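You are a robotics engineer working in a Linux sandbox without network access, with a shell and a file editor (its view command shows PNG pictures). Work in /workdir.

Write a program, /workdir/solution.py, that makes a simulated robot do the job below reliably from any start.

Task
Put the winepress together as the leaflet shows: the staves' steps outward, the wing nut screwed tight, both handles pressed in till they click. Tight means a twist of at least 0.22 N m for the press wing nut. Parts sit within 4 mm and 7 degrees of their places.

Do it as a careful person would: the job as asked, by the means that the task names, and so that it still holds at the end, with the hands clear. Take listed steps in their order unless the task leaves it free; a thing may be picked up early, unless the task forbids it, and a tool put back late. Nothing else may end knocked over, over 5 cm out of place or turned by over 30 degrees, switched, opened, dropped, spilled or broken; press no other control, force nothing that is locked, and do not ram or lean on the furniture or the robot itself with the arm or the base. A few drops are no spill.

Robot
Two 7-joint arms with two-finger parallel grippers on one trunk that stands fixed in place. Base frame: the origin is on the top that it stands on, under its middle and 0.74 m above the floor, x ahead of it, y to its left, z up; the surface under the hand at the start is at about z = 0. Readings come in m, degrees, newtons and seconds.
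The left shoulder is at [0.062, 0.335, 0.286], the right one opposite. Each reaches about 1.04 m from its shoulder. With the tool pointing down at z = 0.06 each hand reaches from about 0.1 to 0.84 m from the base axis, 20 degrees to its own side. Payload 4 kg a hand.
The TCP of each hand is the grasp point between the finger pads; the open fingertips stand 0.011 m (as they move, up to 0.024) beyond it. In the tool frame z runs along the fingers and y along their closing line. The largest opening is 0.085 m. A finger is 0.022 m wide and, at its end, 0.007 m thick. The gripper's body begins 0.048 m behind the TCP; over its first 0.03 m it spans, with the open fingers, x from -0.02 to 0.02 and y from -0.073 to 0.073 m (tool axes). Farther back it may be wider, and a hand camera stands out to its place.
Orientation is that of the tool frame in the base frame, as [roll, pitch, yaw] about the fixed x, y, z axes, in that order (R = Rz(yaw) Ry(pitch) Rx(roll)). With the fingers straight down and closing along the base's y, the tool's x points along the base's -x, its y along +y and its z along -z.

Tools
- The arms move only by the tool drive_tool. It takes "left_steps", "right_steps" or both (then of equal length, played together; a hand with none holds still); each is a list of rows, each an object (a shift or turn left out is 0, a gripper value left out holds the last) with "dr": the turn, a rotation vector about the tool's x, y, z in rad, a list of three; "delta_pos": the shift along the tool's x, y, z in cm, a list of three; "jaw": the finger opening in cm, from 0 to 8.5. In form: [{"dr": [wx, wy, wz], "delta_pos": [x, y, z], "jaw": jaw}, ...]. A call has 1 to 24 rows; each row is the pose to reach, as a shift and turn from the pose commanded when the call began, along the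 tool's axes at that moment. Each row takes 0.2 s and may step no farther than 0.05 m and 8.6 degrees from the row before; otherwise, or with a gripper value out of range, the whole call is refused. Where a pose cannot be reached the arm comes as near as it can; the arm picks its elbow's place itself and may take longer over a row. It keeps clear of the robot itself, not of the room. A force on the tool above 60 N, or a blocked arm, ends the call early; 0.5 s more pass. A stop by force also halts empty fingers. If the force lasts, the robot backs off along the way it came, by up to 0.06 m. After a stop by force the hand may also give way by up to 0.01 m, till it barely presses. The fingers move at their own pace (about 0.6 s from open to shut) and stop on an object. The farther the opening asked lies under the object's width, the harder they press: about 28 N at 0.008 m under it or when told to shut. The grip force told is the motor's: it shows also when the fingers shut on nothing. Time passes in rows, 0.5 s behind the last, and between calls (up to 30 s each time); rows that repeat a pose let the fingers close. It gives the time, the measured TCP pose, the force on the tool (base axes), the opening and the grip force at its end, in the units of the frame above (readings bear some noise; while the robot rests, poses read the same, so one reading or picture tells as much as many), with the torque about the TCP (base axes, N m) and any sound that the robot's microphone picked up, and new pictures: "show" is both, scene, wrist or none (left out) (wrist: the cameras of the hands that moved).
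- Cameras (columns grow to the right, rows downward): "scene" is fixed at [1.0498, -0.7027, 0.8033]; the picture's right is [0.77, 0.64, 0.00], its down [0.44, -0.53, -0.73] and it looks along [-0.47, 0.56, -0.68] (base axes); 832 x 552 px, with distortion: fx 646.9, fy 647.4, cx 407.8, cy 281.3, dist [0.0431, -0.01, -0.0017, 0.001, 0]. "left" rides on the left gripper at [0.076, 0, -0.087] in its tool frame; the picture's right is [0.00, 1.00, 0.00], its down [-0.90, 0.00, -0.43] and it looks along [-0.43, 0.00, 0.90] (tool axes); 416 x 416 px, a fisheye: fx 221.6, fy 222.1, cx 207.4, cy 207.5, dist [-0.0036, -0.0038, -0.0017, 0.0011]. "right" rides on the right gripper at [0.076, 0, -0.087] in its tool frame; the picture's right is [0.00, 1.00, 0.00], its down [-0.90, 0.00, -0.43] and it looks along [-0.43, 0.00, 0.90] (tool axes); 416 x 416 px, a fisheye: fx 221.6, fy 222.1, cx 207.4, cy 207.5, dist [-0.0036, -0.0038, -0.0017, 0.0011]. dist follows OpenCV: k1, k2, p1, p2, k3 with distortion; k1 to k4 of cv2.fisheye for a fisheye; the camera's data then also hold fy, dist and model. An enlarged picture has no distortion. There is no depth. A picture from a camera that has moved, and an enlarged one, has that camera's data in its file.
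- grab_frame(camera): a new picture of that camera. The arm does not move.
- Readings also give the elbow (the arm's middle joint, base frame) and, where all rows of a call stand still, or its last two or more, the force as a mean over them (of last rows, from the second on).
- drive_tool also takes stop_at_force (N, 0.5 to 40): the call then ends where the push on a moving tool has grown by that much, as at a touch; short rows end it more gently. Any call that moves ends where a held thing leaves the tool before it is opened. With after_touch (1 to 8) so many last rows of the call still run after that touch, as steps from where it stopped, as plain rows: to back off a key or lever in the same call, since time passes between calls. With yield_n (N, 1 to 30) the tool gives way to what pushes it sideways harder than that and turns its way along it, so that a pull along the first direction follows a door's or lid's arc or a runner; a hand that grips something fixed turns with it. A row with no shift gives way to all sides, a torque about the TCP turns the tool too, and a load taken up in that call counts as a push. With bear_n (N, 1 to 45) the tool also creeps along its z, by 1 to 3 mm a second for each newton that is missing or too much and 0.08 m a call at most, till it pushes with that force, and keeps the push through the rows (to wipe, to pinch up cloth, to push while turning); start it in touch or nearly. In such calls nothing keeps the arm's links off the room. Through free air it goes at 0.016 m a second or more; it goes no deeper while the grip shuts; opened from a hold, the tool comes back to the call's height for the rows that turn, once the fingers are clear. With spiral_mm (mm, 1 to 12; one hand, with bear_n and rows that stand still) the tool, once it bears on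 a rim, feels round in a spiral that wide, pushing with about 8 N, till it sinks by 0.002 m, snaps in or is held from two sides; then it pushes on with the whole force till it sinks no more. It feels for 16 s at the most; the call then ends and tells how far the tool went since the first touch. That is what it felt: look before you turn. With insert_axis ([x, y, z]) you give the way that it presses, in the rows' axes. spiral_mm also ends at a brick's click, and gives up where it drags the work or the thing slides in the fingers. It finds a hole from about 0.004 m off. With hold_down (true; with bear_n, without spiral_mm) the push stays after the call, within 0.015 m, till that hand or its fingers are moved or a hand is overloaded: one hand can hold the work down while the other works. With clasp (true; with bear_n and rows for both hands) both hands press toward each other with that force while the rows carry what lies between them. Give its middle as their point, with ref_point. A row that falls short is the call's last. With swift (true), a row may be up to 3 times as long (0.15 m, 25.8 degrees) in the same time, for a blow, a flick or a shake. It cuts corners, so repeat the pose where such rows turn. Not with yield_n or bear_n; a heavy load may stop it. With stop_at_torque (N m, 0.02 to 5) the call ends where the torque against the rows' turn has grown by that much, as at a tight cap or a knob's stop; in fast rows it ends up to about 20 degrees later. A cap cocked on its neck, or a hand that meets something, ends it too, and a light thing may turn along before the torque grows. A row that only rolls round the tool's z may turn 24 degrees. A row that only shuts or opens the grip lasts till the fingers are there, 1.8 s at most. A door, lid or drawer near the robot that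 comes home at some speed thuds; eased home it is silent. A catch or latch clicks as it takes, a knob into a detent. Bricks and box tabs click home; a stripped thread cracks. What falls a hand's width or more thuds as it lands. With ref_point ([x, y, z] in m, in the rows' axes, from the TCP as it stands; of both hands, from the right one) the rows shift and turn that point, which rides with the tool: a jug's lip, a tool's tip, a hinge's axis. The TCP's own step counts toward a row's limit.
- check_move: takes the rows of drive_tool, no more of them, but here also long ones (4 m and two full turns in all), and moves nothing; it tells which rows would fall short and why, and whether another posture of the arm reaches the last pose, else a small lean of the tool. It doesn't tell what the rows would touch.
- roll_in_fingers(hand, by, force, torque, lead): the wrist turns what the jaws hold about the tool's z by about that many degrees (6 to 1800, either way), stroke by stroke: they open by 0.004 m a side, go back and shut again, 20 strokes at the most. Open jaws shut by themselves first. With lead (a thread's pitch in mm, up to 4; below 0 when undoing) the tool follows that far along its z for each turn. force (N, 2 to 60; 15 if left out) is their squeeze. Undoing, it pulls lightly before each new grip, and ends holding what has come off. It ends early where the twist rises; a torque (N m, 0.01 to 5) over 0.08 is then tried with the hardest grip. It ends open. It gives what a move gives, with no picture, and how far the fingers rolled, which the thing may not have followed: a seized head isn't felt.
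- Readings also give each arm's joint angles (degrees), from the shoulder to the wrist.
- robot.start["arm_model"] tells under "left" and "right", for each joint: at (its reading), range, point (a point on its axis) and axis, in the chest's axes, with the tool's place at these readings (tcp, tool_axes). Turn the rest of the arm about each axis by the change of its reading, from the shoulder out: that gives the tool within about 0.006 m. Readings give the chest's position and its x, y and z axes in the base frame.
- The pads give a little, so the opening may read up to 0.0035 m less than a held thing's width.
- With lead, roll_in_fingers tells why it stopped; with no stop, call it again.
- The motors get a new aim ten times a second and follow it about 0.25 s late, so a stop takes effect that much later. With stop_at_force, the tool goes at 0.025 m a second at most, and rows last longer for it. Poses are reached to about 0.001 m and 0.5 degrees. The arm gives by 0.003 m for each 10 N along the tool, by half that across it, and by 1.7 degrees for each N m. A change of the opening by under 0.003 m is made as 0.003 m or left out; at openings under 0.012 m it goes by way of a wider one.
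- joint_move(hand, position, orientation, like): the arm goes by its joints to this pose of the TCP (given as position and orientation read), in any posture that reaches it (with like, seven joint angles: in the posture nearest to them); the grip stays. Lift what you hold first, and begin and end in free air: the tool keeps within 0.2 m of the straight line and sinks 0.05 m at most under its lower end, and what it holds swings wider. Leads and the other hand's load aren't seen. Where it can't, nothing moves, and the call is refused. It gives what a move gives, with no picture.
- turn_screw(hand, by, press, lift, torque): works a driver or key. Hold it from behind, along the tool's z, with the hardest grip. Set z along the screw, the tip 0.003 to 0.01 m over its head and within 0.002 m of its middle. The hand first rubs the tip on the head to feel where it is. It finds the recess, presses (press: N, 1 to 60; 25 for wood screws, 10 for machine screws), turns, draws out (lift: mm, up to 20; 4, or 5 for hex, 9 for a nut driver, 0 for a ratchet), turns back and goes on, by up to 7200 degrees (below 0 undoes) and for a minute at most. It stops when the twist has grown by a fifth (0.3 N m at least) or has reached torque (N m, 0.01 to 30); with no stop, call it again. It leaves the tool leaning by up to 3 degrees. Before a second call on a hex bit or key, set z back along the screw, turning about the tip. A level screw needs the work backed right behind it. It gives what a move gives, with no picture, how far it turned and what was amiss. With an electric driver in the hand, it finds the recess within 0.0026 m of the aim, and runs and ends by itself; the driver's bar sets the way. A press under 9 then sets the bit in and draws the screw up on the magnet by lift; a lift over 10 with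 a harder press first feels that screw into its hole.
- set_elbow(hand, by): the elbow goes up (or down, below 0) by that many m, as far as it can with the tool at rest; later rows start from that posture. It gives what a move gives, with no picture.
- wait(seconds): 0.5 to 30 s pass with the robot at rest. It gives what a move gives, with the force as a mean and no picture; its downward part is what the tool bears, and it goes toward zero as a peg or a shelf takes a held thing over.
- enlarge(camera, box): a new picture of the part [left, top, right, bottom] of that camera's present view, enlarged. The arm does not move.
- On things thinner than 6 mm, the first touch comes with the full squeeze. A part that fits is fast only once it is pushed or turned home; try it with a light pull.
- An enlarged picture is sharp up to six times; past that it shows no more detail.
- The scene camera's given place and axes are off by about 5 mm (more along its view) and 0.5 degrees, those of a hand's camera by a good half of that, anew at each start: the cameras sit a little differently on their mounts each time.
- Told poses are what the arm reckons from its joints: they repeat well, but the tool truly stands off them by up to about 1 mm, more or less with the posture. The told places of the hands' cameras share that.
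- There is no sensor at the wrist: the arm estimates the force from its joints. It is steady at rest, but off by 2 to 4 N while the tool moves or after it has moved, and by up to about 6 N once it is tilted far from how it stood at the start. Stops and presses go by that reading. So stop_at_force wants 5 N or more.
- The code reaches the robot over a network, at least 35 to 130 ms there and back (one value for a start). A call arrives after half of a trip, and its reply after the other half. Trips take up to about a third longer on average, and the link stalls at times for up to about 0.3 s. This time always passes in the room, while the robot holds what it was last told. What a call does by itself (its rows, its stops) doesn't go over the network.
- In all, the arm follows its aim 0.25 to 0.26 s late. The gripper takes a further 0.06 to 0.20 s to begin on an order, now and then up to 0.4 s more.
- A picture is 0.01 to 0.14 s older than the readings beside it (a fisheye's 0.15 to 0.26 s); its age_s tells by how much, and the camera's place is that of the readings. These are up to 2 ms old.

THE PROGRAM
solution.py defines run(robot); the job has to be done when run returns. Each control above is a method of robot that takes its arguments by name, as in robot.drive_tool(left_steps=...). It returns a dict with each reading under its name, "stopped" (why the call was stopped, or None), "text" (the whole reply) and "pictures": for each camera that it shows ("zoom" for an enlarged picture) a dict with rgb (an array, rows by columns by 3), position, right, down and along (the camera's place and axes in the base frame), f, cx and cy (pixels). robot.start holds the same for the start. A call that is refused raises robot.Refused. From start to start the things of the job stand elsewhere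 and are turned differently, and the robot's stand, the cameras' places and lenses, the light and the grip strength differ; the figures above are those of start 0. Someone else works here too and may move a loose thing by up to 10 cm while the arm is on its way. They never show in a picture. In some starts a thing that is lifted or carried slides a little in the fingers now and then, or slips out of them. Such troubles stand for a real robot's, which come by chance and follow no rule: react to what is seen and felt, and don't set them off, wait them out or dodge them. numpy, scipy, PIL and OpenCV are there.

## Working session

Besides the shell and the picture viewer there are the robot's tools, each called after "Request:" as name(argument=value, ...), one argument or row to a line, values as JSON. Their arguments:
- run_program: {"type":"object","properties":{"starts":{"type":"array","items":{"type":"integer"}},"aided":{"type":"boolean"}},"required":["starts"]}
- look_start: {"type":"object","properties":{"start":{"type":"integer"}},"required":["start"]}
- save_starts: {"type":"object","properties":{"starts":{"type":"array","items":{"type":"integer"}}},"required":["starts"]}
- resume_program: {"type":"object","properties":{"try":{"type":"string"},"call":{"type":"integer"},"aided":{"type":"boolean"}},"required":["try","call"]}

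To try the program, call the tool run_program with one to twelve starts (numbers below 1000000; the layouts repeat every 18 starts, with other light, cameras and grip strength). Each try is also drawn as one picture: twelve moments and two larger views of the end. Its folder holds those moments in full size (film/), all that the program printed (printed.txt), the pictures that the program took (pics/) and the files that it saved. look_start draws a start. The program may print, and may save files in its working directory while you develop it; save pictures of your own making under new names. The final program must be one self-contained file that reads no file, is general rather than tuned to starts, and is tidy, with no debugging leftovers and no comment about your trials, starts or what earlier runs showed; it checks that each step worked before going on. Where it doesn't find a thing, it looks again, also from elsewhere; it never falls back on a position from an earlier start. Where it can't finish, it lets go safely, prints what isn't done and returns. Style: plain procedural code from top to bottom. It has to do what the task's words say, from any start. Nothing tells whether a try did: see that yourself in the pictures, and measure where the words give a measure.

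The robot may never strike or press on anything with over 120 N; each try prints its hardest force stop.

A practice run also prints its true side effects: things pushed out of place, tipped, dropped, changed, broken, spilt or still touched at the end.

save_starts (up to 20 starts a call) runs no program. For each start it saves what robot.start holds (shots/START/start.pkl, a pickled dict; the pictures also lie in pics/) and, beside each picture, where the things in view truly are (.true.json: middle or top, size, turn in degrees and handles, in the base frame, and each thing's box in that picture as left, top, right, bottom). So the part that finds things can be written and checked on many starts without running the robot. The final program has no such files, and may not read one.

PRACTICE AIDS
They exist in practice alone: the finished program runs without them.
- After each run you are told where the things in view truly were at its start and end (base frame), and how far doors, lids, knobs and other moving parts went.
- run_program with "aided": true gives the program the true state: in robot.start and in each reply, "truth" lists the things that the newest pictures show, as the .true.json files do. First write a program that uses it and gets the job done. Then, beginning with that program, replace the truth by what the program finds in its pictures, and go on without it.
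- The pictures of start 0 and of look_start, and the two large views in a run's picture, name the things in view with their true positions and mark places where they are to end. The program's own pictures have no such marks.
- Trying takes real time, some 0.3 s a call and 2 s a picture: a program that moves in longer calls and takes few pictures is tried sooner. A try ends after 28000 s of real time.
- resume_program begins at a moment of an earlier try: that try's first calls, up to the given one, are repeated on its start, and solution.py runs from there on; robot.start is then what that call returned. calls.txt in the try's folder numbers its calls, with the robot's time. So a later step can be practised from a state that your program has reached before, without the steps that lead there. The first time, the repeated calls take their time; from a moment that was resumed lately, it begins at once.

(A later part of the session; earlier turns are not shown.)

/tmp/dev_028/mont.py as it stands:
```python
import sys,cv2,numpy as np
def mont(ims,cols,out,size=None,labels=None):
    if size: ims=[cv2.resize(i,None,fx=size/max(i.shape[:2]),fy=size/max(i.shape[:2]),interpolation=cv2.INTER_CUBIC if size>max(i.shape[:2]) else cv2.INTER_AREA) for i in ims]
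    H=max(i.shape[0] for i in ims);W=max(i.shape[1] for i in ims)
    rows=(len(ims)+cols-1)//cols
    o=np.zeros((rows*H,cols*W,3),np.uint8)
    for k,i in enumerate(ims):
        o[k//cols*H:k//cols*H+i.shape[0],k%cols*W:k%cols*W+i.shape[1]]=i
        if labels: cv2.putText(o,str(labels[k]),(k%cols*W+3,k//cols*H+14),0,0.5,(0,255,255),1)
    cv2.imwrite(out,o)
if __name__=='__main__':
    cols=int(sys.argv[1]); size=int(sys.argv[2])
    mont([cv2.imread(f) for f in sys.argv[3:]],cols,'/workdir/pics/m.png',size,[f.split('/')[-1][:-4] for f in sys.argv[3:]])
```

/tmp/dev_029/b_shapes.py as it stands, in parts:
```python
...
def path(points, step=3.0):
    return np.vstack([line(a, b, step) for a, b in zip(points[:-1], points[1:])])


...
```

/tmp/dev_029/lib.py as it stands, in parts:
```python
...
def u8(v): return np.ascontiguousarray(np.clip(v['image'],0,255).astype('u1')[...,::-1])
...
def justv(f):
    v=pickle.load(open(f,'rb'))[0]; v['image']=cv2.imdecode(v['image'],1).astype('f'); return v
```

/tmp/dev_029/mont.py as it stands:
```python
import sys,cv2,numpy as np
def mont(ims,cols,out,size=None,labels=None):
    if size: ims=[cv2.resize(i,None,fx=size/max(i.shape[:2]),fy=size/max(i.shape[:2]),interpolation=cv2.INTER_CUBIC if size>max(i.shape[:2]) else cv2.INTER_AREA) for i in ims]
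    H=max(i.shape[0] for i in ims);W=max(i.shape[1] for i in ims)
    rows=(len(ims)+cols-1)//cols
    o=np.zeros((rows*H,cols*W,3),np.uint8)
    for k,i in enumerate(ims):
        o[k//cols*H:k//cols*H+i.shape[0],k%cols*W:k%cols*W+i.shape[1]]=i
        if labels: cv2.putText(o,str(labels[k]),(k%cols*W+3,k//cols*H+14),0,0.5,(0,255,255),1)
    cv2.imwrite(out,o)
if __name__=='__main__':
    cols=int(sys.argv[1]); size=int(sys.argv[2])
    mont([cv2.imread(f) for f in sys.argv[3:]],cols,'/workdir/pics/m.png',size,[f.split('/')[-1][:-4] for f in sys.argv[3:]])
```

```bash
cd /workdir; cat dev/g_plan.py
```

```text
# ---------------------------------------------------------------- planning grips and ways

# Where a part can be pinched: the point between the pads, the heading of the closing line in degrees,
# the width there, how far the fingertips reach beyond the point (mm), and a cost for poorer pinches.
PINCHES = dict(stave=[((-3.1, 0, 86), 0, 10.75, 6, 0), ((-3.1, 0, 86), 90, 24, 10, 1.4),
                      ((-1.65, 0, 62), 0, 13.7, 8, 2), ((-1.65, 0, 62), 90, 24, 8, 2),
                      ((0, 0, 16), 0, 17, 8, 2.5), ((0, 0, 16), 90, 24, 8, 2.5)],
               wide=[((79, 0, 7), 90, 13.4, 5.5, 0)], narrow=[((76.5, 0, 7), 90, 13.8, 5.5, 0)],
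               plate=[((0, 0, 41), 0, 30, 5, 0)], block=[((0, 0, 18), 0, 43.5, 6, 0)],
               collar=[((0, 0, 4.5), 0, 38, 3, 0)], nut=[((0, 0, 10), 90, 32, 7, 0)],
               handle=[((0, 0, 38), 90, 21.5, 9, 0), ((0, 0, 47), 90, 20, 9, 0.5), ((0, 0, 28), 90, 20, 9, 0.5),
                       ((0, 0, 10), 90, 17.8, 7, 1)])
SYMMETRY = dict(stave=360, wide=180, narrow=180, plate=30, block=90, collar=30, nut=180, handle=30)
MOST_LEAN = 58 * DEG


def lean_of(pose):
    return angle_between(pose[:3, 2], -Z)


def upward(pose):
    """The way nearest to straight up that runs along the pads."""
    return unit(Z - pose[2, 1] * pose[:3, 1])


def erect(body):
    return tilt_of(body['pose']) < 30 * DEG


def obstacles(hand, *spared):
    """The solids that this hand has to keep clear of, apart from the table and the mats."""
    solids = placed(hand_boxes(opening(other(hand))), aside(other(hand)))
    for body in all_but(ARM[hand]['held'], *spared):
        solids += raised_solids(body)
    return solids


def grasps(body):
    """The ways to take a part as it lies: the tool's pose, the part's width there, and a cost."""
    kind, pose = body['kind'], body['pose']
    if kind == 'handle' and not erect(body):
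        side = unit(np.cross(Z, pose[:3, 2]))
        pose = frame(pose[:3, 3], np.column_stack([np.cross(side, pose[:3, 2]), side, pose[:3, 2]]))
    slants = np.arange(-24, 25, 12) if erect(body) else np.arange(-120, 121, 7.5)
    flips = spins(360, 180 if SYMMETRY[kind] > 90 or not erect(body) else 360)
    for point, closing, width, beyond, cost in PINCHES[kind]:
        corners = skin(hand_boxes(width * MM) + hand_boxes((width + 12) * MM)[:4], 1.0)
        for spin in spins(360, SYMMETRY[kind]):
            pinch = pose @ spin @ upright(np.multiply(point, MM), (closing - 90) * DEG)
            for slant in slants * DEG:
                depth = (beyond - 11 * abs(np.sin(slant)) * erect(body)) * MM - fingertip(width * MM)
                start = pinch @ frame(rotation=turn(Y * slant) @ DOWN) @ frame(Z * depth)
                for flip in flips if lean_of(start) < MOST_LEAN else ():
                    least = max(0, 1.3 * MM - headroom(carry(start @ flip, corners), 2 * MM))
                    for rise in np.arange(least, 9 * MM, 9 * MM if erect(body) else 4 * MM):
                        yield shifted(start, Z * rise) @ flip, width * MM, cost + rise / 0.012 + abs(slant) * erect(body)


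def awkward(hand, pose):
    """The cost of a pose for the arm: its strain, the tool's lean and the last joint's turn."""
    load = strain(hand, pose)
    if load > 0.9 or lean_of(pose) > MOST_LEAN:
        return np.inf
    yaw = wrap(yaw_and_lean(hand, pose)[0] - bearing(hand, pose))
    return 1.5 * load ** 2 + 1.1 * lean_of(pose) + 0.05 * yaw ** 2


def arm_room(hand, pose, solids):
    """How far the arm's two long links stay from the solids with the tool at a pose."""
    shoulder, wrist = ARM[hand]['shoulder'], wrist_of(pose)
    slope = posture(hand, pose)[0][1] * DEG
    elbow = shoulder + UPPER_ARM * (np.sin(slope) * level(bearing(hand, pose)) + np.cos(slope) * Z)
    return gap(np.vstack([np.linspace(elbow, end, 16) for end in (shoulder, wrist)]), solids, 0.1) - 0.06


def crowding(hand, pose, width, solids):
    """The cost of the hand's nearness to things at a pose, and the opening to use there."""
    closed = gap(carry(pose, hand_points(width)), solids, min(6 * MM, arm_room(hand, pose, solids)))
    choices = []
    for spare, cost in ((12 * MM, 0), (6 * MM, 0.2)):
        cloud = carry(pose, hand_points(width + spare))
        room = gap(cloud + 0.02 * upward(pose), solids, gap(cloud, solids, closed))
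        cost += np.interp(room / MM, (-7, -3, -0.7, 0, 2.5, 6), (20, 9, 5, 0.8, 0.3, 0), left=np.inf)
        choices.append((cost, width + spare))
    return min(choices)


def release_pose(goal, grip):
    """Where the tool lets go: at the goal, or as much higher as the spindle keeps the palm."""
    pose = goal @ inverse(grip)
    if distance(pose[:2, 3], the_stand()['pose'][:2, 3]) < 25 * MM:
        return shifted(pose, Z * max(0, SPINDLE_TOP - 44 * MM - pose[2, 3]))
    return pose


def ways_to(hand, grip, goals, entry):
    """The goals that a hand can serve with this grip, each with the cost for the arm."""
    for goal in goals:
        end = goal @ inverse(grip)
        if lean_of(end) < MOST_LEAN:
            yield awkward(hand, shifted(end, Z * entry)) + 0.5 * lean_of(end), goal


def best_plan(bodies, goals, entry):
    """The easiest way to take one of the bodies to one of the goals, entering from so high above; or None."""
    options = []
    for body in bodies:
        for start, width, cost in grasps(body):
            grip = inverse(start) @ body['pose']
            cost += 3 * sum(distance(start[:3, 3], p[:3, 3]) < 0.015 and start[:3, 2] @ p[:3, 2] > 0.95 for p in BOTCHED)
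            for hand in HANDS:
                first = cost + awkward(hand, start) + (0.4 + 5 * abs(start[1, 3])) * (hand != hand_for(start[:3, 3]))
                if first < np.inf:
                    now = ARM[hand]['aim']
                    first += 0.1 * angle_between(now[:3, 0], start[:3, 0]) + 0.5 * distance(now[:3, 3], start[:3, 3])
                    take = dict(hand=hand, body=body, start=start, width=width, grip=grip)
                    options += [(first + last, take, goal) for last, goal in ways_to(hand, grip, goals, entry)]
    best, least, around = None, np.inf, {}
    for cost, take, goal in sorted(options, key=lambda option: option[0])[:4000]:
        if cost >= least:
            break
        key = take['hand'], id(take['body'])
        if key not in around:
            around[key] = obstacles(take['hand'], take['body'])
        if 'jaw' not in take:
            take['crowding'], take['jaw'] = crowding(take['hand'], take['start'], take['width'], around[key])
            if gap(carry(take['grip'], take['body']['model']['points']), hand_boxes(take['width'])[10:]) < 0:
                take['crowding'] = np.inf
        if cost + take['crowding'] < least:
            end = release_pose(goal, take['grip'])
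            cost += take['crowding'] + crowding(take['hand'], end, take['width'], around[key])[0]
            if cost < least:
                best, least = dict(take, goal=goal, cost=cost), cost
    return best


def best_goal(hand, goals, entry):
    """The easiest goal for the part that a hand holds, and the opening that lets it go there; or None."""
    grip, solids = ARM[hand]['grip'], obstacles(hand)
    best, least = None, np.inf
    for cost, goal in sorted(ways_to(hand, grip, goals, entry), key=lambda way: way[0]):
        if cost < least:
            tight, jaw = crowding(hand, release_pose(goal, grip), ARM[hand]['width'], solids)
            if cost + tight < least:
                best, least = (goal, jaw), cost + tight
    return best


def free_spots(body, rest):
    """On each mat, the two poses like rest that leave most room round a part."""
    solids = [solid for rival in all_but(body) for solid in raised_solids(rival)]
    points = carry(rest, body['model']['points'][::2])
    points = np.vstack([points[::3], points * (1, 1, 0) + 5 * MM * Z])
    found = []
    for mat in known('mat', 'rack'):
        x, y = mat['model']['solids'][0]['reach'][:2] - np.abs(points[:, :2]).max(0) - 0.02
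        spots = carry(mat['pose'], [(s, t, MAT_TOP) for s in np.linspace(-x, x, 11) for t in np.linspace(-y, y, 11)])
        room = np.array([gap(spot + points, solids, 0.05) for spot in spots])
        for _ in range(2):
            best = np.argmax(room - 0.1 * np.linalg.norm(spots - middle_of(body), axis=1) - (room < 4 * MM))
            found += [shifted(rest, spots[best])] * int(room[best] >= 4 * MM)
            room[np.linalg.norm(spots - spots[best], axis=1) < 0.06] = -1
    return found


def layovers(body):
    """Lists of poses in which a part may be set down to take it anew: standing, and lying most nearly as it is."""
    kind = body['kind']
    rests = [frame()] * (kind != 'handle')
    lying = [(84, 0)] if kind == 'handle' else [rest[:2] for rest in FALLEN.get(kind, []) if not erect(body)]
    if lying:
        rests.append(max((resting(kind, *rest) for rest in lying), key=lambda rest: rest[2, :3] @ body['pose'][2, :3]))
    return [[pose for spin in spins(360, 40) for pose in free_spots(body, spin @ rest)] for rest in rests]


def lookout(hand, body, yaw):
    """A tool pose from which the hand's camera sees the whole of a part, in front of the fingers."""
    points = points_of(body) - middle_of(body)
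    place = middle_of(body) + (points @ level(yaw)).min() * level(yaw) + (points[:, 2].max() + 0.06) * Z
    pose, solids = eased(hand, pointing(place, yaw)), obstacles(hand)
    while pose[2, 3] < 0.35 and not is_clear(hand, pose, hand_points(0.04), solids):
        pose = raised(hand, pose, pose[2, 3] + 0.015)
    return pose


def raised(hand, pose, height):
    return eased(hand, shifted(pose, Z * (height - pose[2, 3])))


def column(hand, pose, height):
    """Poses straight above or below a pose, as far as a height."""
    count = int(np.ceil(abs(height - pose[2, 3]) / 0.04))
    return [raised(hand, pose, z) for z in np.linspace(pose[2, 3], height, count + 1)[1:]]


def make_room(hand, goal):
    """Sends the other hand home or, if this hand is or will be near there, farther aside."""
    rival = other(hand)
    way = [ARM[hand]['aim']] + between(hand, ARM[hand]['aim'], goal)
    places = np.vstack([carry(pose, [(0, 0, 0), (0.04, 0, -0.1), (0, 0, -0.31)]) for pose in way])
    near = (places[:, 1] * np.sign(ARM[rival]['shoulder'][1])).max() > 0.16
    berth = aside(rival) if near else home(rival)
    if distance(tool(rival)[:3, 3], berth[:3, 3]) > 0.02:
        cross(rival, berth)
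        plumb(rival, berth)


def is_clear(hand, pose, points, solids):
    cloud = carry(pose, points)
    return cloud[:, 2].min() > 0.02 and gap(cloud, solids, 0.013) > 0.012 and arm_room(hand, pose, solids) > 0


def cross(hand, goal, jaw=None):
    """Crosses over to the goal's place, high enough to clear everything; a held part is kept low while it can be."""
    arm, solids = ARM[hand], obstacles(hand)
    points, height, foresight = hand_points(max(opening(hand), jaw or 0)), arm['aim'][2, 3], 0.1
    if arm['held']:
        points = np.vstack([points, carry(arm['grip'], arm['held']['model']['points'][::2])])
    else:
        height, foresight = max(height, goal[2, 3]), np.inf
    way = [arm['aim']] + between(hand, arm['aim'], goal, 0.02)
    while len(way) > 1:
        free = sum(distance(pose[:2, 3], way[0][:2, 3]) < foresight for pose in way)
        while height < 0.45 and not all(is_clear(hand, raised(hand, p, height), points, solids) for p in way[:free]):
            height += 0.015
        while free < len(way) and is_clear(hand, raised(hand, way[free], height), points, solids):
            free += 1
        go(hand, *column(hand, arm['aim'], height))
        go(hand, raised(hand, way[free - 1], height), jaw=jaw)
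        way = way[free - 1:]


def plumb(hand, goal):
    """Goes straight up or down to a pose."""
    go(hand, *column(hand, goal, ARM[hand]['aim'][2, 3])[-2::-1], goal)


def travel(hand, goal, jaw=None):
    make_room(hand, goal)
    cross(hand, goal, jaw)
    plumb(hand, goal)


def go_home(hand):
    if distance(tool(hand)[:3, 3], home(hand)[:3, 3]) > 0.005:
        travel(hand, home(hand))


def withdraw():
    for hand in sorted(HANDS, key=lambda h: tool(h)[2, 3]):
        ARM[hand]['aim'] = tool(hand)
        go_home(hand)
```

```bash
cd /workdir; cat dev/h_task.py
```

```text
# ---------------------------------------------------------------- taking and setting down

LIFT = 32 * MM


def lower(hand, goal):
    """Feels its way to a pose, slowly at both ends; tells whether it got there without a touch."""
    poses = between(hand, ARM[hand]['aim'], goal, 2.5 * MM)
    if len(poses) > 10:
        poses = poses[:6] + poses[6:-3:4] + poses[-3:]
    return not drive(hand, poses, stop_at_force=8)['stopped']


def way_out(body):
    """The level shift that brings a part on the table out from under the stand's rim."""
    points = points_of(body) - the_stand()['pose'][:3, 3]
    nearest = min(points * (1, 1, 0) + X * (points[:, 2:] > 0.025), key=np.linalg.norm)
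    return unit(nearest) * max(0, 0.095 - np.linalg.norm(nearest))


def take(plan):
    """Grips a part and lifts it; tells whether it sits well, and has put it back if it does not."""
    hand, body, start = plan['hand'], plan['body'], plan['start']
    arm, lay, name = ARM[hand], body['pose'], NAME[body['kind']]
    travel(hand, shifted(start, 0.025 * upward(start)), plan['jaw'])
    if not lower(hand, start):
        start = shifted(start, upward(start) * (tool(hand) - start)[2, 3])
        if distance(tool(hand)[:3, 3], plan['start'][:3, 3]) > 3 * MM:
            BOTCHED.append(plan['start'])
            raise Trouble(f'the fingers met something on their way to the {name}')
    set_jaw(hand, 0)
    if abs(opening(hand) - plan['width']) > 4 * MM:
        BOTCHED.append(plan['start'])
        set_jaw(hand, max(plan['jaw'], opening(hand) + 8 * MM))
        raise Trouble(f'the fingers missed the {name}')
    arm.update(held=body, grip=inverse(start) @ lay, width=opening(hand))
    EMPTIED.add(body.pop('holder', None))
    out = way_out(body)
    if out.any():
        start, lay = shifted(start, out), shifted(lay, out)
        lower(hand, shifted(start, MM * Z))
    go(hand, shifted(arm['aim'], LIFT * Z), step=0.01)
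    pinched = carry(inverse(arm['grip']), 0.018 * Z)
    if not watch(hand, (hand, 'scene')):
        MISTAKEN.append((body['kind'], middle_of(body) - LIFT * Z))
        lower(hand, start)
        let_go(hand, plan['jaw'])
        raise Trouble(f'the fingers hold something other than the {name}')
    sunk = (carry(tool(hand), 0.018 * Z) - carry(body['pose'], pinched))[2]
    if sunk > 5 * MM:
        lower(hand, shifted(start, (sunk - MM) * Z))
        if tool(hand)[2, 3] - start[2, 3] - sunk < 3 * MM:
            let_go(hand, plan['jaw'])
            body['pose'] = lay
            return False
        go(hand, shifted(start, (LIFT + sunk) * Z), step=0.01)
    return True


def let_go(hand, jaw):
    ARM[hand]['held'] = None
    set_jaw(hand, jaw)
    go(hand, eased(hand, shifted(ARM[hand]['aim'], 0.04 * upward(ARM[hand]['aim']))))


def play_in_fingers(hand, slack):
    """The spread of a held part's pose: it can slide along the pads and swivel between them."""
    axes = tool(hand)[:3, :3]
    lever = ARM[hand]['held']['pose'][:3, 3] - carry(tool(hand), 0.018 * Z)
    spread = np.diag([1.5 * MM * slack, 0.7 * MM, MM * slack, 0.5 * DEG, 3 * DEG * slack, 0.7 * DEG])
    effect = np.block([[axes, np.cross(axes.T, lever).T], [np.zeros((3, 3)), axes]]) @ spread
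    return effect @ effect.T


def slid_poses(hand, views):
    """The likeliest poses that a held part may have come to by sliding and swivelling in the fingers."""
    body, pads = ARM[hand]['held'], tool(hand) @ frame(0.018 * Z)
    twins, found = [body['pose']], []
    if body['kind'] == 'stave' and any(view['camera'] == hand for view in views):
        twins.append(body['pose'] @ upright((-6.2 * MM, 0, 0), np.pi))
    for twin in twins:
        poses = [turned_about(pads[:3, 3], pads[:3, 1] * angle * DEG, twin) for angle in range(-30, 31, 3)]
        found += likeliest(views, body, poses, lattice(15 * MM * pads[:3, 0], 15 * MM * pads[:3, 2]))
    return found


def watch(hand, cameras, target=None):
    """Sees how a held part sits in the fingers and, given a point on the press, where the press stands.

    Tells whether the part could be made out.
    """
    body = ARM[hand]['held']
    around = [] if target is None else [target + 0.045 * way for way in (X, -X, Y, -Y, -Z)]
    views = [look(camera, np.vstack([extent(body)] + around), 15 * MM) for camera in cameras]
    part = refit(views, body, [body['pose']], play_in_fingers(hand, 1), FINE)
    if part['support'] < 0.85:
        moved = refit(views, body, slid_poses(hand, views), play_in_fingers(hand, 2), FINE)
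        if moved['support'] > part['support'] + 0.05 and evidence(moved) > evidence(part):
            part = moved
    if target is not None:
        fit_with_press(views, body, part)
    if part['support'] > 0.55:
        body['pose'] = part['pose']
        ARM[hand]['grip'] = inverse(tool(hand)) @ part['pose']
        TINT.setdefault(body['kind'], tint(views, body))
    return part['support'] > 0.55


def fit_with_press(views, body, part):
    """Fits part, a copy of the body, together with the press, and notes where the press stands."""
    stand = the_stand()
    press = dict(stand, freedom=FLAT * (0.4, 0.4, 30, 1, 1, 0.15))
    fit(views, [part, press], FINE, all_but(body, stand), nudged=True)
    if press['support'] < 0.5:
        raise Trouble('the press is not where it was')
    move_press(upright(press['pose'][:3, 3] * (1, 1, 0), yaw_of(press['pose'])))
    part['pose'] = shifted(part['pose'], -Z * press['pose'][2, 3])


def has_turned(planned, pose):
    return np.linalg.norm(turn_vector(inverse(planned) @ pose)) > 30 * DEG


def set_down(hand, goals):
    """Puts a held part down on a mat, at the easiest of the goals; tells whether it could."""
    arm = ARM[hand]
    for _ in range(3):
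        choice = best_goal(hand, goals, 0.01)
        if not choice:
            break
        planned = choice[0] @ inverse(arm['grip'])
        travel(hand, shifted(planned, 0.03 * Z))
        watch(hand, (hand, 'scene'))
        end = choice[0] @ inverse(arm['grip'])
        if not has_turned(planned, end):
            go(hand, shifted(end, 0.012 * Z))
            lower(hand, shifted(end, -1.5 * MM * Z))
            let_go(hand, choice[1])
            return True
    return False


def put_aside(hand):
    body = ARM[hand]['held']
    if not any(set_down(hand, goals) for goals in layovers(body)):
        raise Trouble(f'there is no room to put the {NAME[body["kind"]]} down')


# ---------------------------------------------------------------- building the press

ORDER = ['stave'] * 10 + ['wide', 'narrow', 'plate', 'block', 'block', 'collar', 'nut', 'handle', 'handle']
# Heights over the table: where a part comes to rest when it is put on, and where it first meets the press.
SEAT = dict(wide=76 * MM, narrow=114 * MM, plate=54.5 * MM, block=99.5 * MM, collar=149.5 * MM, nut=169.8 * MM)
NUT_SEAT = 158.4 * MM
MOUTH = dict(stave=SOCKET_TOP, wide=STAVE_TOP, narrow=STAVE_TOP, handle=NUT_SEAT + 15.8 * MM)
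NUT_PITCH = 1.75 * MM
TIGHT = 0.55


def seats(kind):
    """The poses that the next part of a kind may take, and how far above them it enters the press."""
    stand = the_stand()['pose']
    if kind == 'stave':
        places = [spin @ frame((SOCKET_RADIUS, 0, SOCKET_FLOOR)) for spin in spins(360, 36)]
    elif kind == 'handle':
        places = [fitted('nut')[0] @ frame((x * MM, 0, 5.9 * MM)) for x in (-46, 46)]
    else:
        places = [frame(Z * (SEAT[kind] + 25 * MM * len(fitted(kind))))]
    places = [stand @ p for p in places if all(distance(p[:3, 3], q[:3, 3]) > 0.015 for q in fitted(kind))]
    if kind == 'stave':
        shoulder = ARM[hand_for(np.mean([middle_of(b) for b in known('stave')], 0))]['shoulder']
        places = [max(places, key=lambda place: distance(place[:3, 3], shoulder))]
    goals = [upright(p[:3, 3], yaw_of(p)) @ spin for p in places for spin in spins(360, SYMMETRY[kind])]
    return goals, MOUTH.get(kind, SPINDLE_TOP) - goals[0][2, 3]


def cost_from(body, pose, goals, entry):
    """What it would cost to take a body to one of the goals if it lay at this pose."""
    now, body['pose'] = body['pose'], pose
    plan = best_plan([body], goals, entry)
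    body['pose'] = now
    return plan['cost'] if plan else np.inf


def choose(bodies):
    """A plan for one of the bodies: straight to its seat or, if that is too awkward, to a layover; or None."""
    seat_poses, entry = seats(bodies[0]['kind'])
    plan = best_plan(bodies, seat_poses, entry + 7 * MM)
    for body in bodies[:2]:
        goals, height, onward = seat_poses, entry + 7 * MM, 0
        for poses in layovers(body) if not plan or plan['cost'] > 4 else ():
            costs = np.array([cost_from(body, pose, goals, height) for pose in poses] + [np.inf])
            goals = [pose for pose, cost in zip(poses, costs) if cost < costs.min() + 0.7]
            height, onward = 0.01, onward + costs.min() + 0.7
            relay = best_plan([body], goals, height)
            if relay and (not plan or relay['cost'] + onward < plan['cost']):
                plan = dict(relay, layovers=goals, cost=relay['cost'] + onward)
    return plan


def plan_take(kind):
    """Picks the next part of a kind, a stray one first if it is within easy reach, looks at it and plans its grip."""
    if kind in missing():
        search(kind)
    studied = [body for body in known(kind) if askew(body)]
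    for body in studied:
        study(body)
    strays = [body for body in known(kind) if 'holder' not in body]
    plan = choose(strays) if strays else None
    if len(strays) < len(known(kind)) and (not plan or plan['cost'] > 15):
        plan = choose([body for body in known(kind) if 'holder' in body]) or plan
    if plan and not any(plan['body'] is body for body in studied):
        hand, body = plan['hand'], plan['body']
        travel(hand, lookout(hand, body, yaw_and_lean(hand, plan['start'])[0]), plan['jaw'])
        if not sight(hand, body):
            study(body)
        plan = choose([body])
    if not plan:
        for body in strays:
            MISTAKEN.append((kind, middle_of(body)))
            forget(body)
        raise Trouble(f'no grip was found for the {NAME[kind]}')
    return plan


def fetch(kind):
    """Gets a part into a hand, gripped so that it can go to its seat; gives the hand."""
    for _ in range(6):
        plan = plan_take(kind)
        if not take(plan):
            continue
        if 'layovers' not in plan:
            return plan['hand']
        if not set_down(plan['hand'], plan['layovers']):
            put_aside(plan['hand'])
    raise Trouble(f'the {NAME[kind]} could not be gripped the right way')


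def push_in(hand, end, slack):
    """Lowers the held part to the tool pose end, feeling round if it catches; tells whether it got there."""
    arm = ARM[hand]
    lower(hand, shifted(end, -2 * MM * Z))
    if tool(hand)[2, 3] - end[2, 3] > slack:
        drive(hand, [arm['aim']] * 2, bear_n=8, spiral_mm=4, insert_axis=(-arm['aim'][2, :3]).tolist())
        if tool(hand)[2, 3] - end[2, 3] > 2 * MM:
            lower(hand, shifted(arm['aim'], Z * (end[2, 3] - 2 * MM - arm['aim'][2, 3])))
    return tool(hand)[2, 3] - end[2, 3] < slack


def insert(hand):
    """Puts the held part into its seat and lets it go; from then on it rides with the press."""
    arm, stand = ARM[hand], the_stand()
    kind = arm['held']['kind']
    goals, entry = seats(kind)
    choice = best_goal(hand, goals, entry + 7 * MM)
    if not choice:
        put_aside(hand)
        raise Trouble(f'the {NAME[kind]} sat awry in the fingers')
    seat, jaw = inverse(stand['pose']) @ choice[0], choice[1]

    def above(height):
        pose = shifted(stand['pose'] @ seat @ inverse(arm['grip']), Z * (entry + height))
        if strain(hand, pose) > 1 or has_turned(planned, pose):
            raise Trouble(f'the {NAME[kind]} has turned in the fingers')
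        return pose

    planned, mouth = choice[0] @ inverse(arm['grip']), choice[0][:3, 3] + Z * entry
    make_room(hand, above(7 * MM))
    cross(hand, above(7 * MM))
    watch(hand, ('scene', other(hand)), mouth)
    for attempt in range(3):
        plumb(hand, above(7 * MM))
        if not watch(hand, CAMERAS if attempt or kind in ('wide', 'narrow', 'handle') else (hand, 'scene'), mouth):
            raise Trouble(f'the {NAME[kind]} cannot be made out in the fingers')
        go(hand, above(3.5 * MM))
        if push_in(hand, release_pose(stand['pose'] @ seat, arm['grip']), min(5 * MM, entry / 2)):
            arm['held']['seat'] = seat
            return let_go(hand, jaw)
    raise Trouble(f'the {NAME[kind]} would not go in')


def seen_seated(body, cameras, heights):
    """Whether these cameras show a part in its seat, a stave with its steps outward; heights (mm) are first guesses."""
    stand = the_stand()
    body['pose'] = stand['pose'] @ body['seat']
    views = [look(camera, extent(body), 20 * MM) for camera in cameras]
    flips = spins(360, 180 if body['kind'] == 'stave' else 360)
    poses = [shifted(body['pose'], Z * height * MM) @ flip for height in heights for flip in flips]
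    part = refit(views, body, poses, LOOSE * (0.4, 0.4, 0.7, 0.3, 0.3, 0.2), FINE)
    fit_with_press(views, body, part)
    body['pose'] = part['pose']
    miss = inverse(stand['pose'] @ body['seat']) @ part['pose']
    near = np.linalg.norm(miss[:3, 3]) < 3.3 * MM and tilt_of(miss) < 5 * DEG and miss[0, 0] > 0
    return near and part['support'] > 0.55


def check_seat(body):
    """Makes sure by sight that a part sits in its seat; if it does not, it counts as loose again."""
    hand = min(HANDS, key=lambda h: distance(tool(h)[:3, 3], middle_of(body)))
    if not seen_seated(body, (hand, 'scene'), [0]):
        withdraw()
        find_press()
        if not seen_seated(body, CAMERAS, range(0, 41, 4)):
            del body['seat']
            raise Trouble(f'the {NAME[body["kind"]]} is not seated')


def twist(hand):
    return READ[hand + '_torque'][2]


def turn_nut(hand, angle, step, **options):
    """Turns the gripped nut clockwise by rows of step; tells whether the torque stopped it."""
    start = ARM[hand]['aim']
    poses = [start @ frame(Z * a * NUT_PITCH / (2 * np.pi), turn(Z * a)) for a in np.arange(step, angle + DEG / 2, step)]
    return bool(drive(hand, poses, **options)['stopped'])


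def tighten(hand, angle):
    """Turns the nut slowly, through about the angle at most; tells whether it got tight."""
    end = yaw_and_lean(hand, tool(hand))[0] - angle
    while yaw_and_lean(hand, tool(hand))[0] > end:
        if turn_nut(hand, 20 * DEG, DEG, stop_at_torque=0.35) or twist(hand) > 0.35:
            for _ in range(7):
                drive(hand, [ARM[hand]['aim'] @ frame(rotation=turn(Z * 0.8 * DEG))] * 3)
                if twist(hand) > TIGHT and act('wait', seconds=0.5) and twist(hand) > TIGHT:
                    return True
    return False


def see_nut(hand, nut):
    views = [look(hand, extent(nut)), look('scene', extent(the_stand()))]
    freedom = np.array([MM, MM, MM, 0.01, 0.01, 0.2])
    part = refit(views, nut, [nut['pose']], freedom)
    if part['support'] < 0.8:
        part = refit(views, nut, [nut['pose'] @ spin for spin in spins(180, 12)], freedom)
    fit_with_press(views, nut, part)
    if part['support'] < 0.5:
        raise Trouble('the wing nut is not to be seen')
    nut['pose'] = upright(part['pose'][:3, 3], yaw_of(part['pose']))


def screw_nut(nut):
    """Runs the nut down by half turns, gripping its hub between the wings, and tightens it."""
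    hand = min(HANDS, key=lambda h: strain(h, pointing(nut['pose'][:3, 3] + 0.05 * Z, 0)) + 0.1 * (h != 'left'))
    stopped = False
    for _ in range(26):
        hub = nut['pose'][:3, 3] + 26.5 * MM * Z
        ahead = bearing(hand, pointing(hub, 0))
        wings = 60 * DEG + wrap(yaw_of(nut['pose']) - ahead - 60 * DEG, np.pi)
        start = pointing(hub, ahead + wings)
        travel(hand, shifted(start, 0.012 * Z), 44 * MM)
        if not lower(hand, start):
            raise Trouble('the fingers came down on the wing nut')
        set_jaw(hand, 0)
        if abs(opening(hand) - 32 * MM) > 2.5 * MM:
            set_jaw(hand, opening(hand) + 10 * MM)
            raise Trouble('the fingers missed the hub of the wing nut')
        angle = min(180 * DEG, wings + 90 * DEG)
        if stopped or nut['pose'][2, 3] < NUT_SEAT + 1.5 * MM:
            tight, stopped = tighten(hand, angle - 10 * DEG), False
        else:
            tight, stopped = False, turn_nut(hand, angle, 10 * DEG, stop_at_torque=0.6)
        nut['pose'] = shifted(tool(hand), -26.5 * MM * Z) @ frame(rotation=DOWN) @ upright((0, 0, 0), 24 * DEG * tight)
        set_jaw(hand, 44 * MM)
        go(hand, shifted(ARM[hand]['aim'], 0.03 * Z))
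        see_nut(hand, nut)
        if tight and nut['pose'][2, 3] < NUT_SEAT + 1.5 * MM:
            return
    raise Trouble('the wing nut did not get tight')


def press_handle(handle):
    """Presses a handle home with the shut fingers, harder step by step till it clicks."""
    top = carry(handle['pose'], 51.5 * MM * Z)
    hand = min(HANDS, key=lambda h: distance(ARM[h]['shoulder'], top) + 0.1 * (ARM[h]['aim'][2, 3] > 0.4))
    pose = eased(hand, pointing(top + 0.05 * Z, bearing(hand, pointing(top, 0))))
    pose = frame(top + 5 * MM * Z, pose[:3, :3]) @ frame(-Z * fingertip(0))
    travel(hand, shifted(pose, 0.015 * Z), 0)
    go(hand, pose)
    idle = force(hand)[2]
    for depth in np.arange(3, 60, 2.5) * MM:
        clicked = 'snap' in HEARD
        reply = drive(hand, [shifted(pose, -Z * depth)] * 3)
        if clicked or reply['stopped'] or force(hand)[2] - idle > 50 or tool(hand)[2, 3] < pose[2, 3] - 0.011:
            break
    go(hand, shifted(pose, 0.015 * Z), step=0.015)
    if 'snap' not in HEARD:
        raise Trouble('the handle did not click')


def add_part(kind):
    """Brings the next part to its place on the press and makes it fast."""
    stand = the_stand()
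    holding = [hand for hand in HANDS if ARM[hand]['held']]
    if not any('seat' in body for body in known(kind)):
        hand = holding[0] if holding else fetch(kind)
        HEARD.clear()
        insert(hand)
    body = next(body for body in known(kind) if 'seat' in body)
    if not body.get('checked'):
        check_seat(body)
        body['checked'] = True
    if kind == 'nut':
        screw_nut(body)
    if kind == 'handle' and 'snap' not in HEARD:
        press_handle(body)
    place = inverse(stand['pose']) @ body['pose']
    forget(body)
    FITTED.append((kind, place))
    stand['model'] = joined(stand['model'], body['model'], place)


def build(kind):
    """Adds one part; after a mishap it steps back, looks at the press again and tries anew."""
    MISTAKEN.clear()
    BOTCHED.clear()
    for attempt in range(12):
        try:
            if attempt:
                withdraw()
                find_press()
            for hand in HANDS:
                if ARM[hand]['held'] and attempt % 3 == 2:
                    put_aside(hand)
            if attempt % 4 == 3 and not any(ARM[hand]['held'] or 'seat' in body for hand in HANDS for body in WORLD):
                withdraw()
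                survey()
            return add_part(kind)
        except Trouble as trouble:
            print(f'Trying again: {trouble}.')
    raise Trouble(f'the {NAME[kind]} could not be fitted')


def run(robot):
    connect(robot)
    try:
        rise()
        calibrate()
        survey()
        for kind in ORDER:
            build(kind)
    except (Trouble, Lost, robot.Refused) as trouble:
        left = [NAME[kind] for kind in ORDER[len(FITTED):]]
        print(f'Stopped: {trouble}. Not done: {", ".join(left)}.')
    for hand in HANDS:
        try:
            if ARM[hand]['held']:
                put_aside(hand)
            go_home(hand)
        except (Trouble, robot.Refused) as trouble:
            print(f'The {hand} hand could not be cleared: {trouble}.')
```

```bash
cd /workdir; cat dev/lib.py; cat dev/x_dev.py; cat /tmp/q2.py; grep -n "DROP 18" -A14 runs/029_start8/log.txt | cut -c1-160; ls runs/029_start8 | grep '_18_' | grep '^v' | head -70 | tr '\n' ' '
```

```text
import time,sys,pickle,json,os; sys.path.insert(0,'/workdir/dev')
from mont import mont
exec(''.join(open('/workdir/dev/'+f+'.py').read() for f in ['a_geom','b_shapes','c_parts','d_fit','e_arm','f_find','g_plan','h_task','x_dev'] if os.path.exists('/workdir/dev/'+f+'.py')))
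import builtins; print=builtins.print
def survey_data(k):
    o,_,a,r=pickle.load(open(f'/workdir/runs/020_start{k}/survey.pkl','rb'))
    for v in o.values(): v['image']=v['image'].astype('f')
    ARM.update(a); READ.update(r); reset_mounts(); return o
def ray(v,u,w):
    T=camera_pose(v); d=np.r_[(np.array([u,w])-v['c'])/v['f'],1.]
    for _ in range(30): d[:2]+=(np.array([u,w])-pixels(v,d))/v['f']*(1 if v['lens']!='fisheye' else 1+d[:2]@d[:2]*.5)
    return T[:3,3],unit(T[:3,:3]@d)
def tri(*rays):
    A=sum(np.eye(3)-np.outer(d,d) for c,d in rays); b=sum((np.eye(3)-np.outer(d,d))@c for c,d in rays); p=np.linalg.solve(A,b); return p*1000,[round(np.linalg.norm(np.cross(p-c,d))*1000,1) for c,d in rays]
def onz(r,z): return (r[0]+r[1]*(z-r[0][2])/r[1][2])*1000
KS=(0,1,2,3,4,5,6,7,8,9,10,11,13,14,16,17)
def tiles_data(k):
    import glob
    cal,whole,tiles,m,sp,a,l,r=pickle.load(open(glob.glob(f'/workdir/runs/02[12]_start{k}/survey.pkl')[0],'rb'))
    for v in cal+list(whole.values())+sum(tiles.values(),[]): v['image']=v['image'].astype('f')
    ARM.update(a); READ.update(r); LENS.update(l); MOUNT.update(m); WORLD.clear(); return cal,whole,tiles,sp
def truth(k): return json.load(open(f'/workdir/shots/{k}/pics/000_scene.true.json'))['things']
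def u8(v): return np.ascontiguousarray(np.clip(v['image'],0,255).astype('u1')[...,::-1])
def yaws(lo,hi,step): return [upright((0,0,0),a*DEG) for a in np.arange(lo,hi,step)]
def ready(k):
    cal,whole,tiles,sp=tiles_data(k); m,sp,nu=pickle.load(open('/workdir/dev/cals.pkl','rb'))[k]; MOUNT.update(m)
    for v,n in zip(cal,nu): v['nudge']=n
    st=add('stand',sp); return cal,whole,tiles,st
def loadv(f):
    v,W,A,R,M,F=pickle.load(open(f,'rb')); v['image']=cv2.imdecode(v['image'],1).astype('f')
    WORLD[:]=[dict(b,model=MODEL[b['kind']]) for b in W]; FITTED[:]=F; MOUNT.update(M); READ.update(R); TINT.clear(); TINT.update(R.get('TINT',{})); LINK.clear(); LINK.update({'lost':R['last']} if R.get('last') is not None else {})
    for k,p in F: the_stand()['model']=joined(the_stand()['model'],MODEL[k],p)
    for h in HANDS: ARM[h]=dict(A[h],held=None if A[h]['held'] is None else WORLD[A[h]['held']])
    return v
def justv(f):
    v=pickle.load(open(f,'rb'))[0]; v['image']=cv2.imdecode(v['image'],1).astype('f'); return v


import pickle,time
np.set_printoptions(precision=2,suppress=True,linewidth=170)
SHOT=[0]
def draw(v,bodies,others=(),k=1.5):
    im=cv2.resize(np.clip(v['image'],0,255).astype('u1')[...,::-1],None,fx=k,fy=k,interpolation=cv2.INTER_CUBIC)
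    for b in bodies:
        e=seen_edges(v,b,list(bodies)+list(others))
        if len(e)<4: continue
        uv=project(v,carry(b['pose'],e[:,:3])); _,_,miss,clear,sc=match_edges(v,b['pose'],e,1.2*MM)
        for p,m,c,s in zip(uv,miss,clear,sc):
            cv2.circle(im,tuple(np.round((p+.5)*k-.5).astype(int)),1,(0,255,255) if c>.25 and abs(m)<max(.8*MM,1/s) else (255,0,255),-1)
    return im
def show(tag,views,bodies,others=()):
    for v in views:
        SHOT[0]+=1; cv2.imwrite(f'd{SHOT[0]:03d}_{tag}.jpg',draw(v,bodies,others))
def P(T): return f'{T[:3,3]*1000} {turn_vector(T)/DEG}'
def save(name): pickle.dump((MOUNT,ARM,WORLD,LENS),open('/workdir/dev/'+name+'.pkl','wb'))
def load(robot,name):
    m,a,w,l=pickle.load(open('/workdir/dev/'+name+'.pkl','rb')); LINK['robot']=robot; READ.update(robot.start)
    MOUNT.update(m); ARM.update(a); WORLD[:]=w; LENS.update(l)
def add(kind,pose,**kw):
    b=dict(make_body(MODEL[kind],pose,FLAT),kind=kind,**kw); WORLD.append(b); return b
def get(kind,k=0): return [b for b in WORLD if b['kind']==kind][k]
import builtins
def print(*a,**k):
    with open('log.txt','a') as f: builtins.print(*a,**k,file=f)
def rep(tag,h,r=None):
    d=tool(h)[:3,3]-ARM[h]['aim'][:3,3]
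    print(tag,'t',READ['clock'],tool(h)[:3,3]*1000,'F',force(h),'T',READ[h+'_torque'],'o',opening(h),READ[h+'_grasp_force'],'|',' '.join(l for l in READ['text'].splitlines() if not l.startswith(('left','right','chest','clock','truth')))[:300])

exec(open('/workdir/dev/lib.py').read())
import glob,re
out=[]
for k in map(int,sys.argv[2:]):
    d=f'/workdir/runs/027_start{k}/'
    UNTOUCHED.clear()
    for f in sorted(glob.glob(d+'v*_0_survey_*'))[:3]:
        v=justv(f); UNTOUCHED[v['camera']]=v
    tv=sorted(glob.glob(d+'v*tile_views*'))
    tint0={}
    for f in sorted(glob.glob(d+'v*_watch_*')):
        pass
    for l in open(d+'log.txt'):
        m=re.match(r'DROP (\d+) (\w+) \[\d+s #(\d+)',l)
        if not m: continue
        kind=m[2]; c=int(m[3]); fs=[f for f in tv if int(os.path.basename(f)[1:5])>c][:2]
        wf=[f for f in sorted(glob.glob(d+'v*_watch_*')) if int(os.path.basename(f)[1:5])<c][-2:]
        if kind not in tint0:
            wv=[justv(wf[0]),loadv(wf[1])]; b=[ARM[h]['held'] for h in HANDS if ARM[h]['held']][0]; tint0[kind]=tint(wv,b)
        views=[justv(fs[0]),loadv(fs[1])]; TINT.update(tint0)
        mid=np.array([float(x) for x in l.split('] [')[1].split(']')[0].split()])/1000; LINK['lost']=mid; mid=mid*(1,1,0)
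        t0=time.time()
        found=candidates(views,mid,{kind:1},[USUAL,FALLEN]); t1=time.time()-t0
        for b in found: b['merit']=merit(views,b)+b['score']
        found.sort(key=lambda b:-b['merit'])
        print(k,m[1],kind,f'{t1:.0f}s',' '.join(f"({middle_of(b)[0]*1000:.0f},{middle_of(b)[1]*1000:.0f},{middle_of(b)[2]*1000:.0f};t{tilt_of(b['pose'])/DEG:.0f}|{b['merit']:.2f} n{novelty(views,b):.2f})" for b in found[:4]),flush=True)
        ims=[cv2.resize(draw(v,found[:1],WORLD),(330,330)) for v in views]; im=np.hstack(ims)
        cv2.putText(im,f"{k}/{m[1]} {found[0]['merit']:.2f}" if found else f'{k}/{m[1]} none',(5,20),0,.7,(0,255,0),2); cv2.imwrite(f'/tmp/q2_{k}_{int(m[1]):02d}.jpg',im)
224:DROP 18 handle [1429s #944 4391r] [472.9   91.25  50.96] low 40 r 130
225-Trying again: dropped on purpose.
226-world [1438s #964 4446r] handle(463,180,55;1,9|0.82) {}
227-Trying again: the handle is not where it was seen.
228-world [1485s #990 4544r] handle(463,180,55;2,12|0.85) {}
229-Trying again: the handle is not where it was seen.
230-world [1529s #1024 4650r]  {'handle': 1}
231-world [1529s #1034 4690r]  {'handle': 1}
232-world [1529s #1044 4787r]  {'handle': 1}
233-world [1529s #1086 4964r] handle(275,101,54;103,93|0.82) {}
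234-Trying again: the handle is not where it was seen.
235-world [1700s #1112 5071r]  {'handle': 1}
236-world [1700s #1122 5169r]  {'handle': 1}
237-world [1700s #1164 5362r]  {'handle': 1}
238-world [1877s #1185 5492r]  {'handle': 1}
v0934_18_sight_left.pkl v0940_18_watch_left.pkl v0941_18_watch_scene.pkl v0950_18_find_press_left.pkl v0951_18_find_press_right.pkl v0952_18_find_press_scene.pkl v0953_18_tile_views_left.pkl v0954_18_tile_views_scene.pkl v0955_18_tile_views_left.pkl v0956_18_tile_views_scene.pkl v0957_18_tile_views_right.pkl v0958_18_tile_views_scene.pkl v0959_18_tile_views_left.pkl v0960_18_tile_views_scene.pkl v0961_18_tile_views_right.pkl v0962_18_tile_views_scene.pkl v0963_18_tile_views_left.pkl v0964_18_tile_views_scene.pkl v0967_18_study_left.pkl v0971_18_study_left.pkl v0974_18_study_left.pkl v0978_18_find_press_left.pkl v0979_18_find_press_right.pkl v0980_18_find_press_scene.pkl v0981_18_tile_views_left.pkl v0982_18_tile_views_scene.pkl v0983_18_tile_views_left.pkl v0984_18_tile_views_scene.pkl v0985_18_tile_views_left.pkl v0986_18_tile_views_scene.pkl v0987_18_tile_views_left.pkl v0988_18_tile_views_scene.pkl v0989_18_tile_views_left.pkl v0990_18_tile_views_scene.pkl v0993_18_study_left.pkl v0996_18_study_left.pkl v0999_18_study_left.pkl v1003_18_find_press_left.pkl v1004_18_find_press_right.pkl v1005_18_find_press_scene.pkl v1006_18_survey_left.pkl v1007_18_survey_right.pkl v1008_18_survey_scene.pkl v1009_18_tile_views_left.pkl v1010_18_tile_views_scene.pkl v1011_18_tile_views_left.pkl v1012_18_tile_views_scene.pkl v1013_18_tile_views_left.pkl v1014_18_tile_views_scene.pkl v1015_18_tile_views_left.pkl v1016_18_tile_views_scene.pkl v1017_18_tile_views_right.pkl v1018_18_tile_views_scene.pkl v1019_18_tile_views_right.pkl v1020_18_tile_views_scene.pkl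 v1021_18_tile_views_right.pkl v1022_18_tile_views_scene.pkl v1023_18_tile_views_right.pkl v1024_18_tile_views_scene.pkl v1025_18_tile_views_left.pkl v1026_18_tile_views_scene.pkl v1027_18_tile_views_left.pkl v1028_18_tile_views_scene.pkl v1029_18_tile_views_left.pkl v1030_18_tile_views_scene.pkl v1031_18_tile_views_left.pkl v1032_18_tile_views_scene.pkl v1033_18_tile_views_left.pkl v1034_18_tile_views_scene.pkl v1035_18_tile_views_left.pkl 
```

```bash
cd /workdir; cat > /tmp/r1.py <<'E'
exec(open('/workdir/dev/lib.py').read())
import glob
ims=[]
for k,a in ((8,(953,954,951,967)),(6,None)):
    d=f'/workdir/runs/029_start{k}/'
    fs=sorted(glob.glob(d+'v*_18_tile_views_*'))
    sel=fs[:2]+[f for f in sorted(glob.glob(d+'v*_18_find_press_*'))][:2]
    for f in sel:
        v=justv(f); im=cv2.resize(u8(v),(450,450)); cv2.putText(im,os.path.basename(f),(5,20),0,.5,(0,255,255),1); ims.append(im)
cv2.imwrite('/workdir/pics/m.png',np.vstack([np.hstack(ims[:4]),np.hstack(ims[4:])]))
E
python3 /tmp/r1.py
```

```text
(no output)
```

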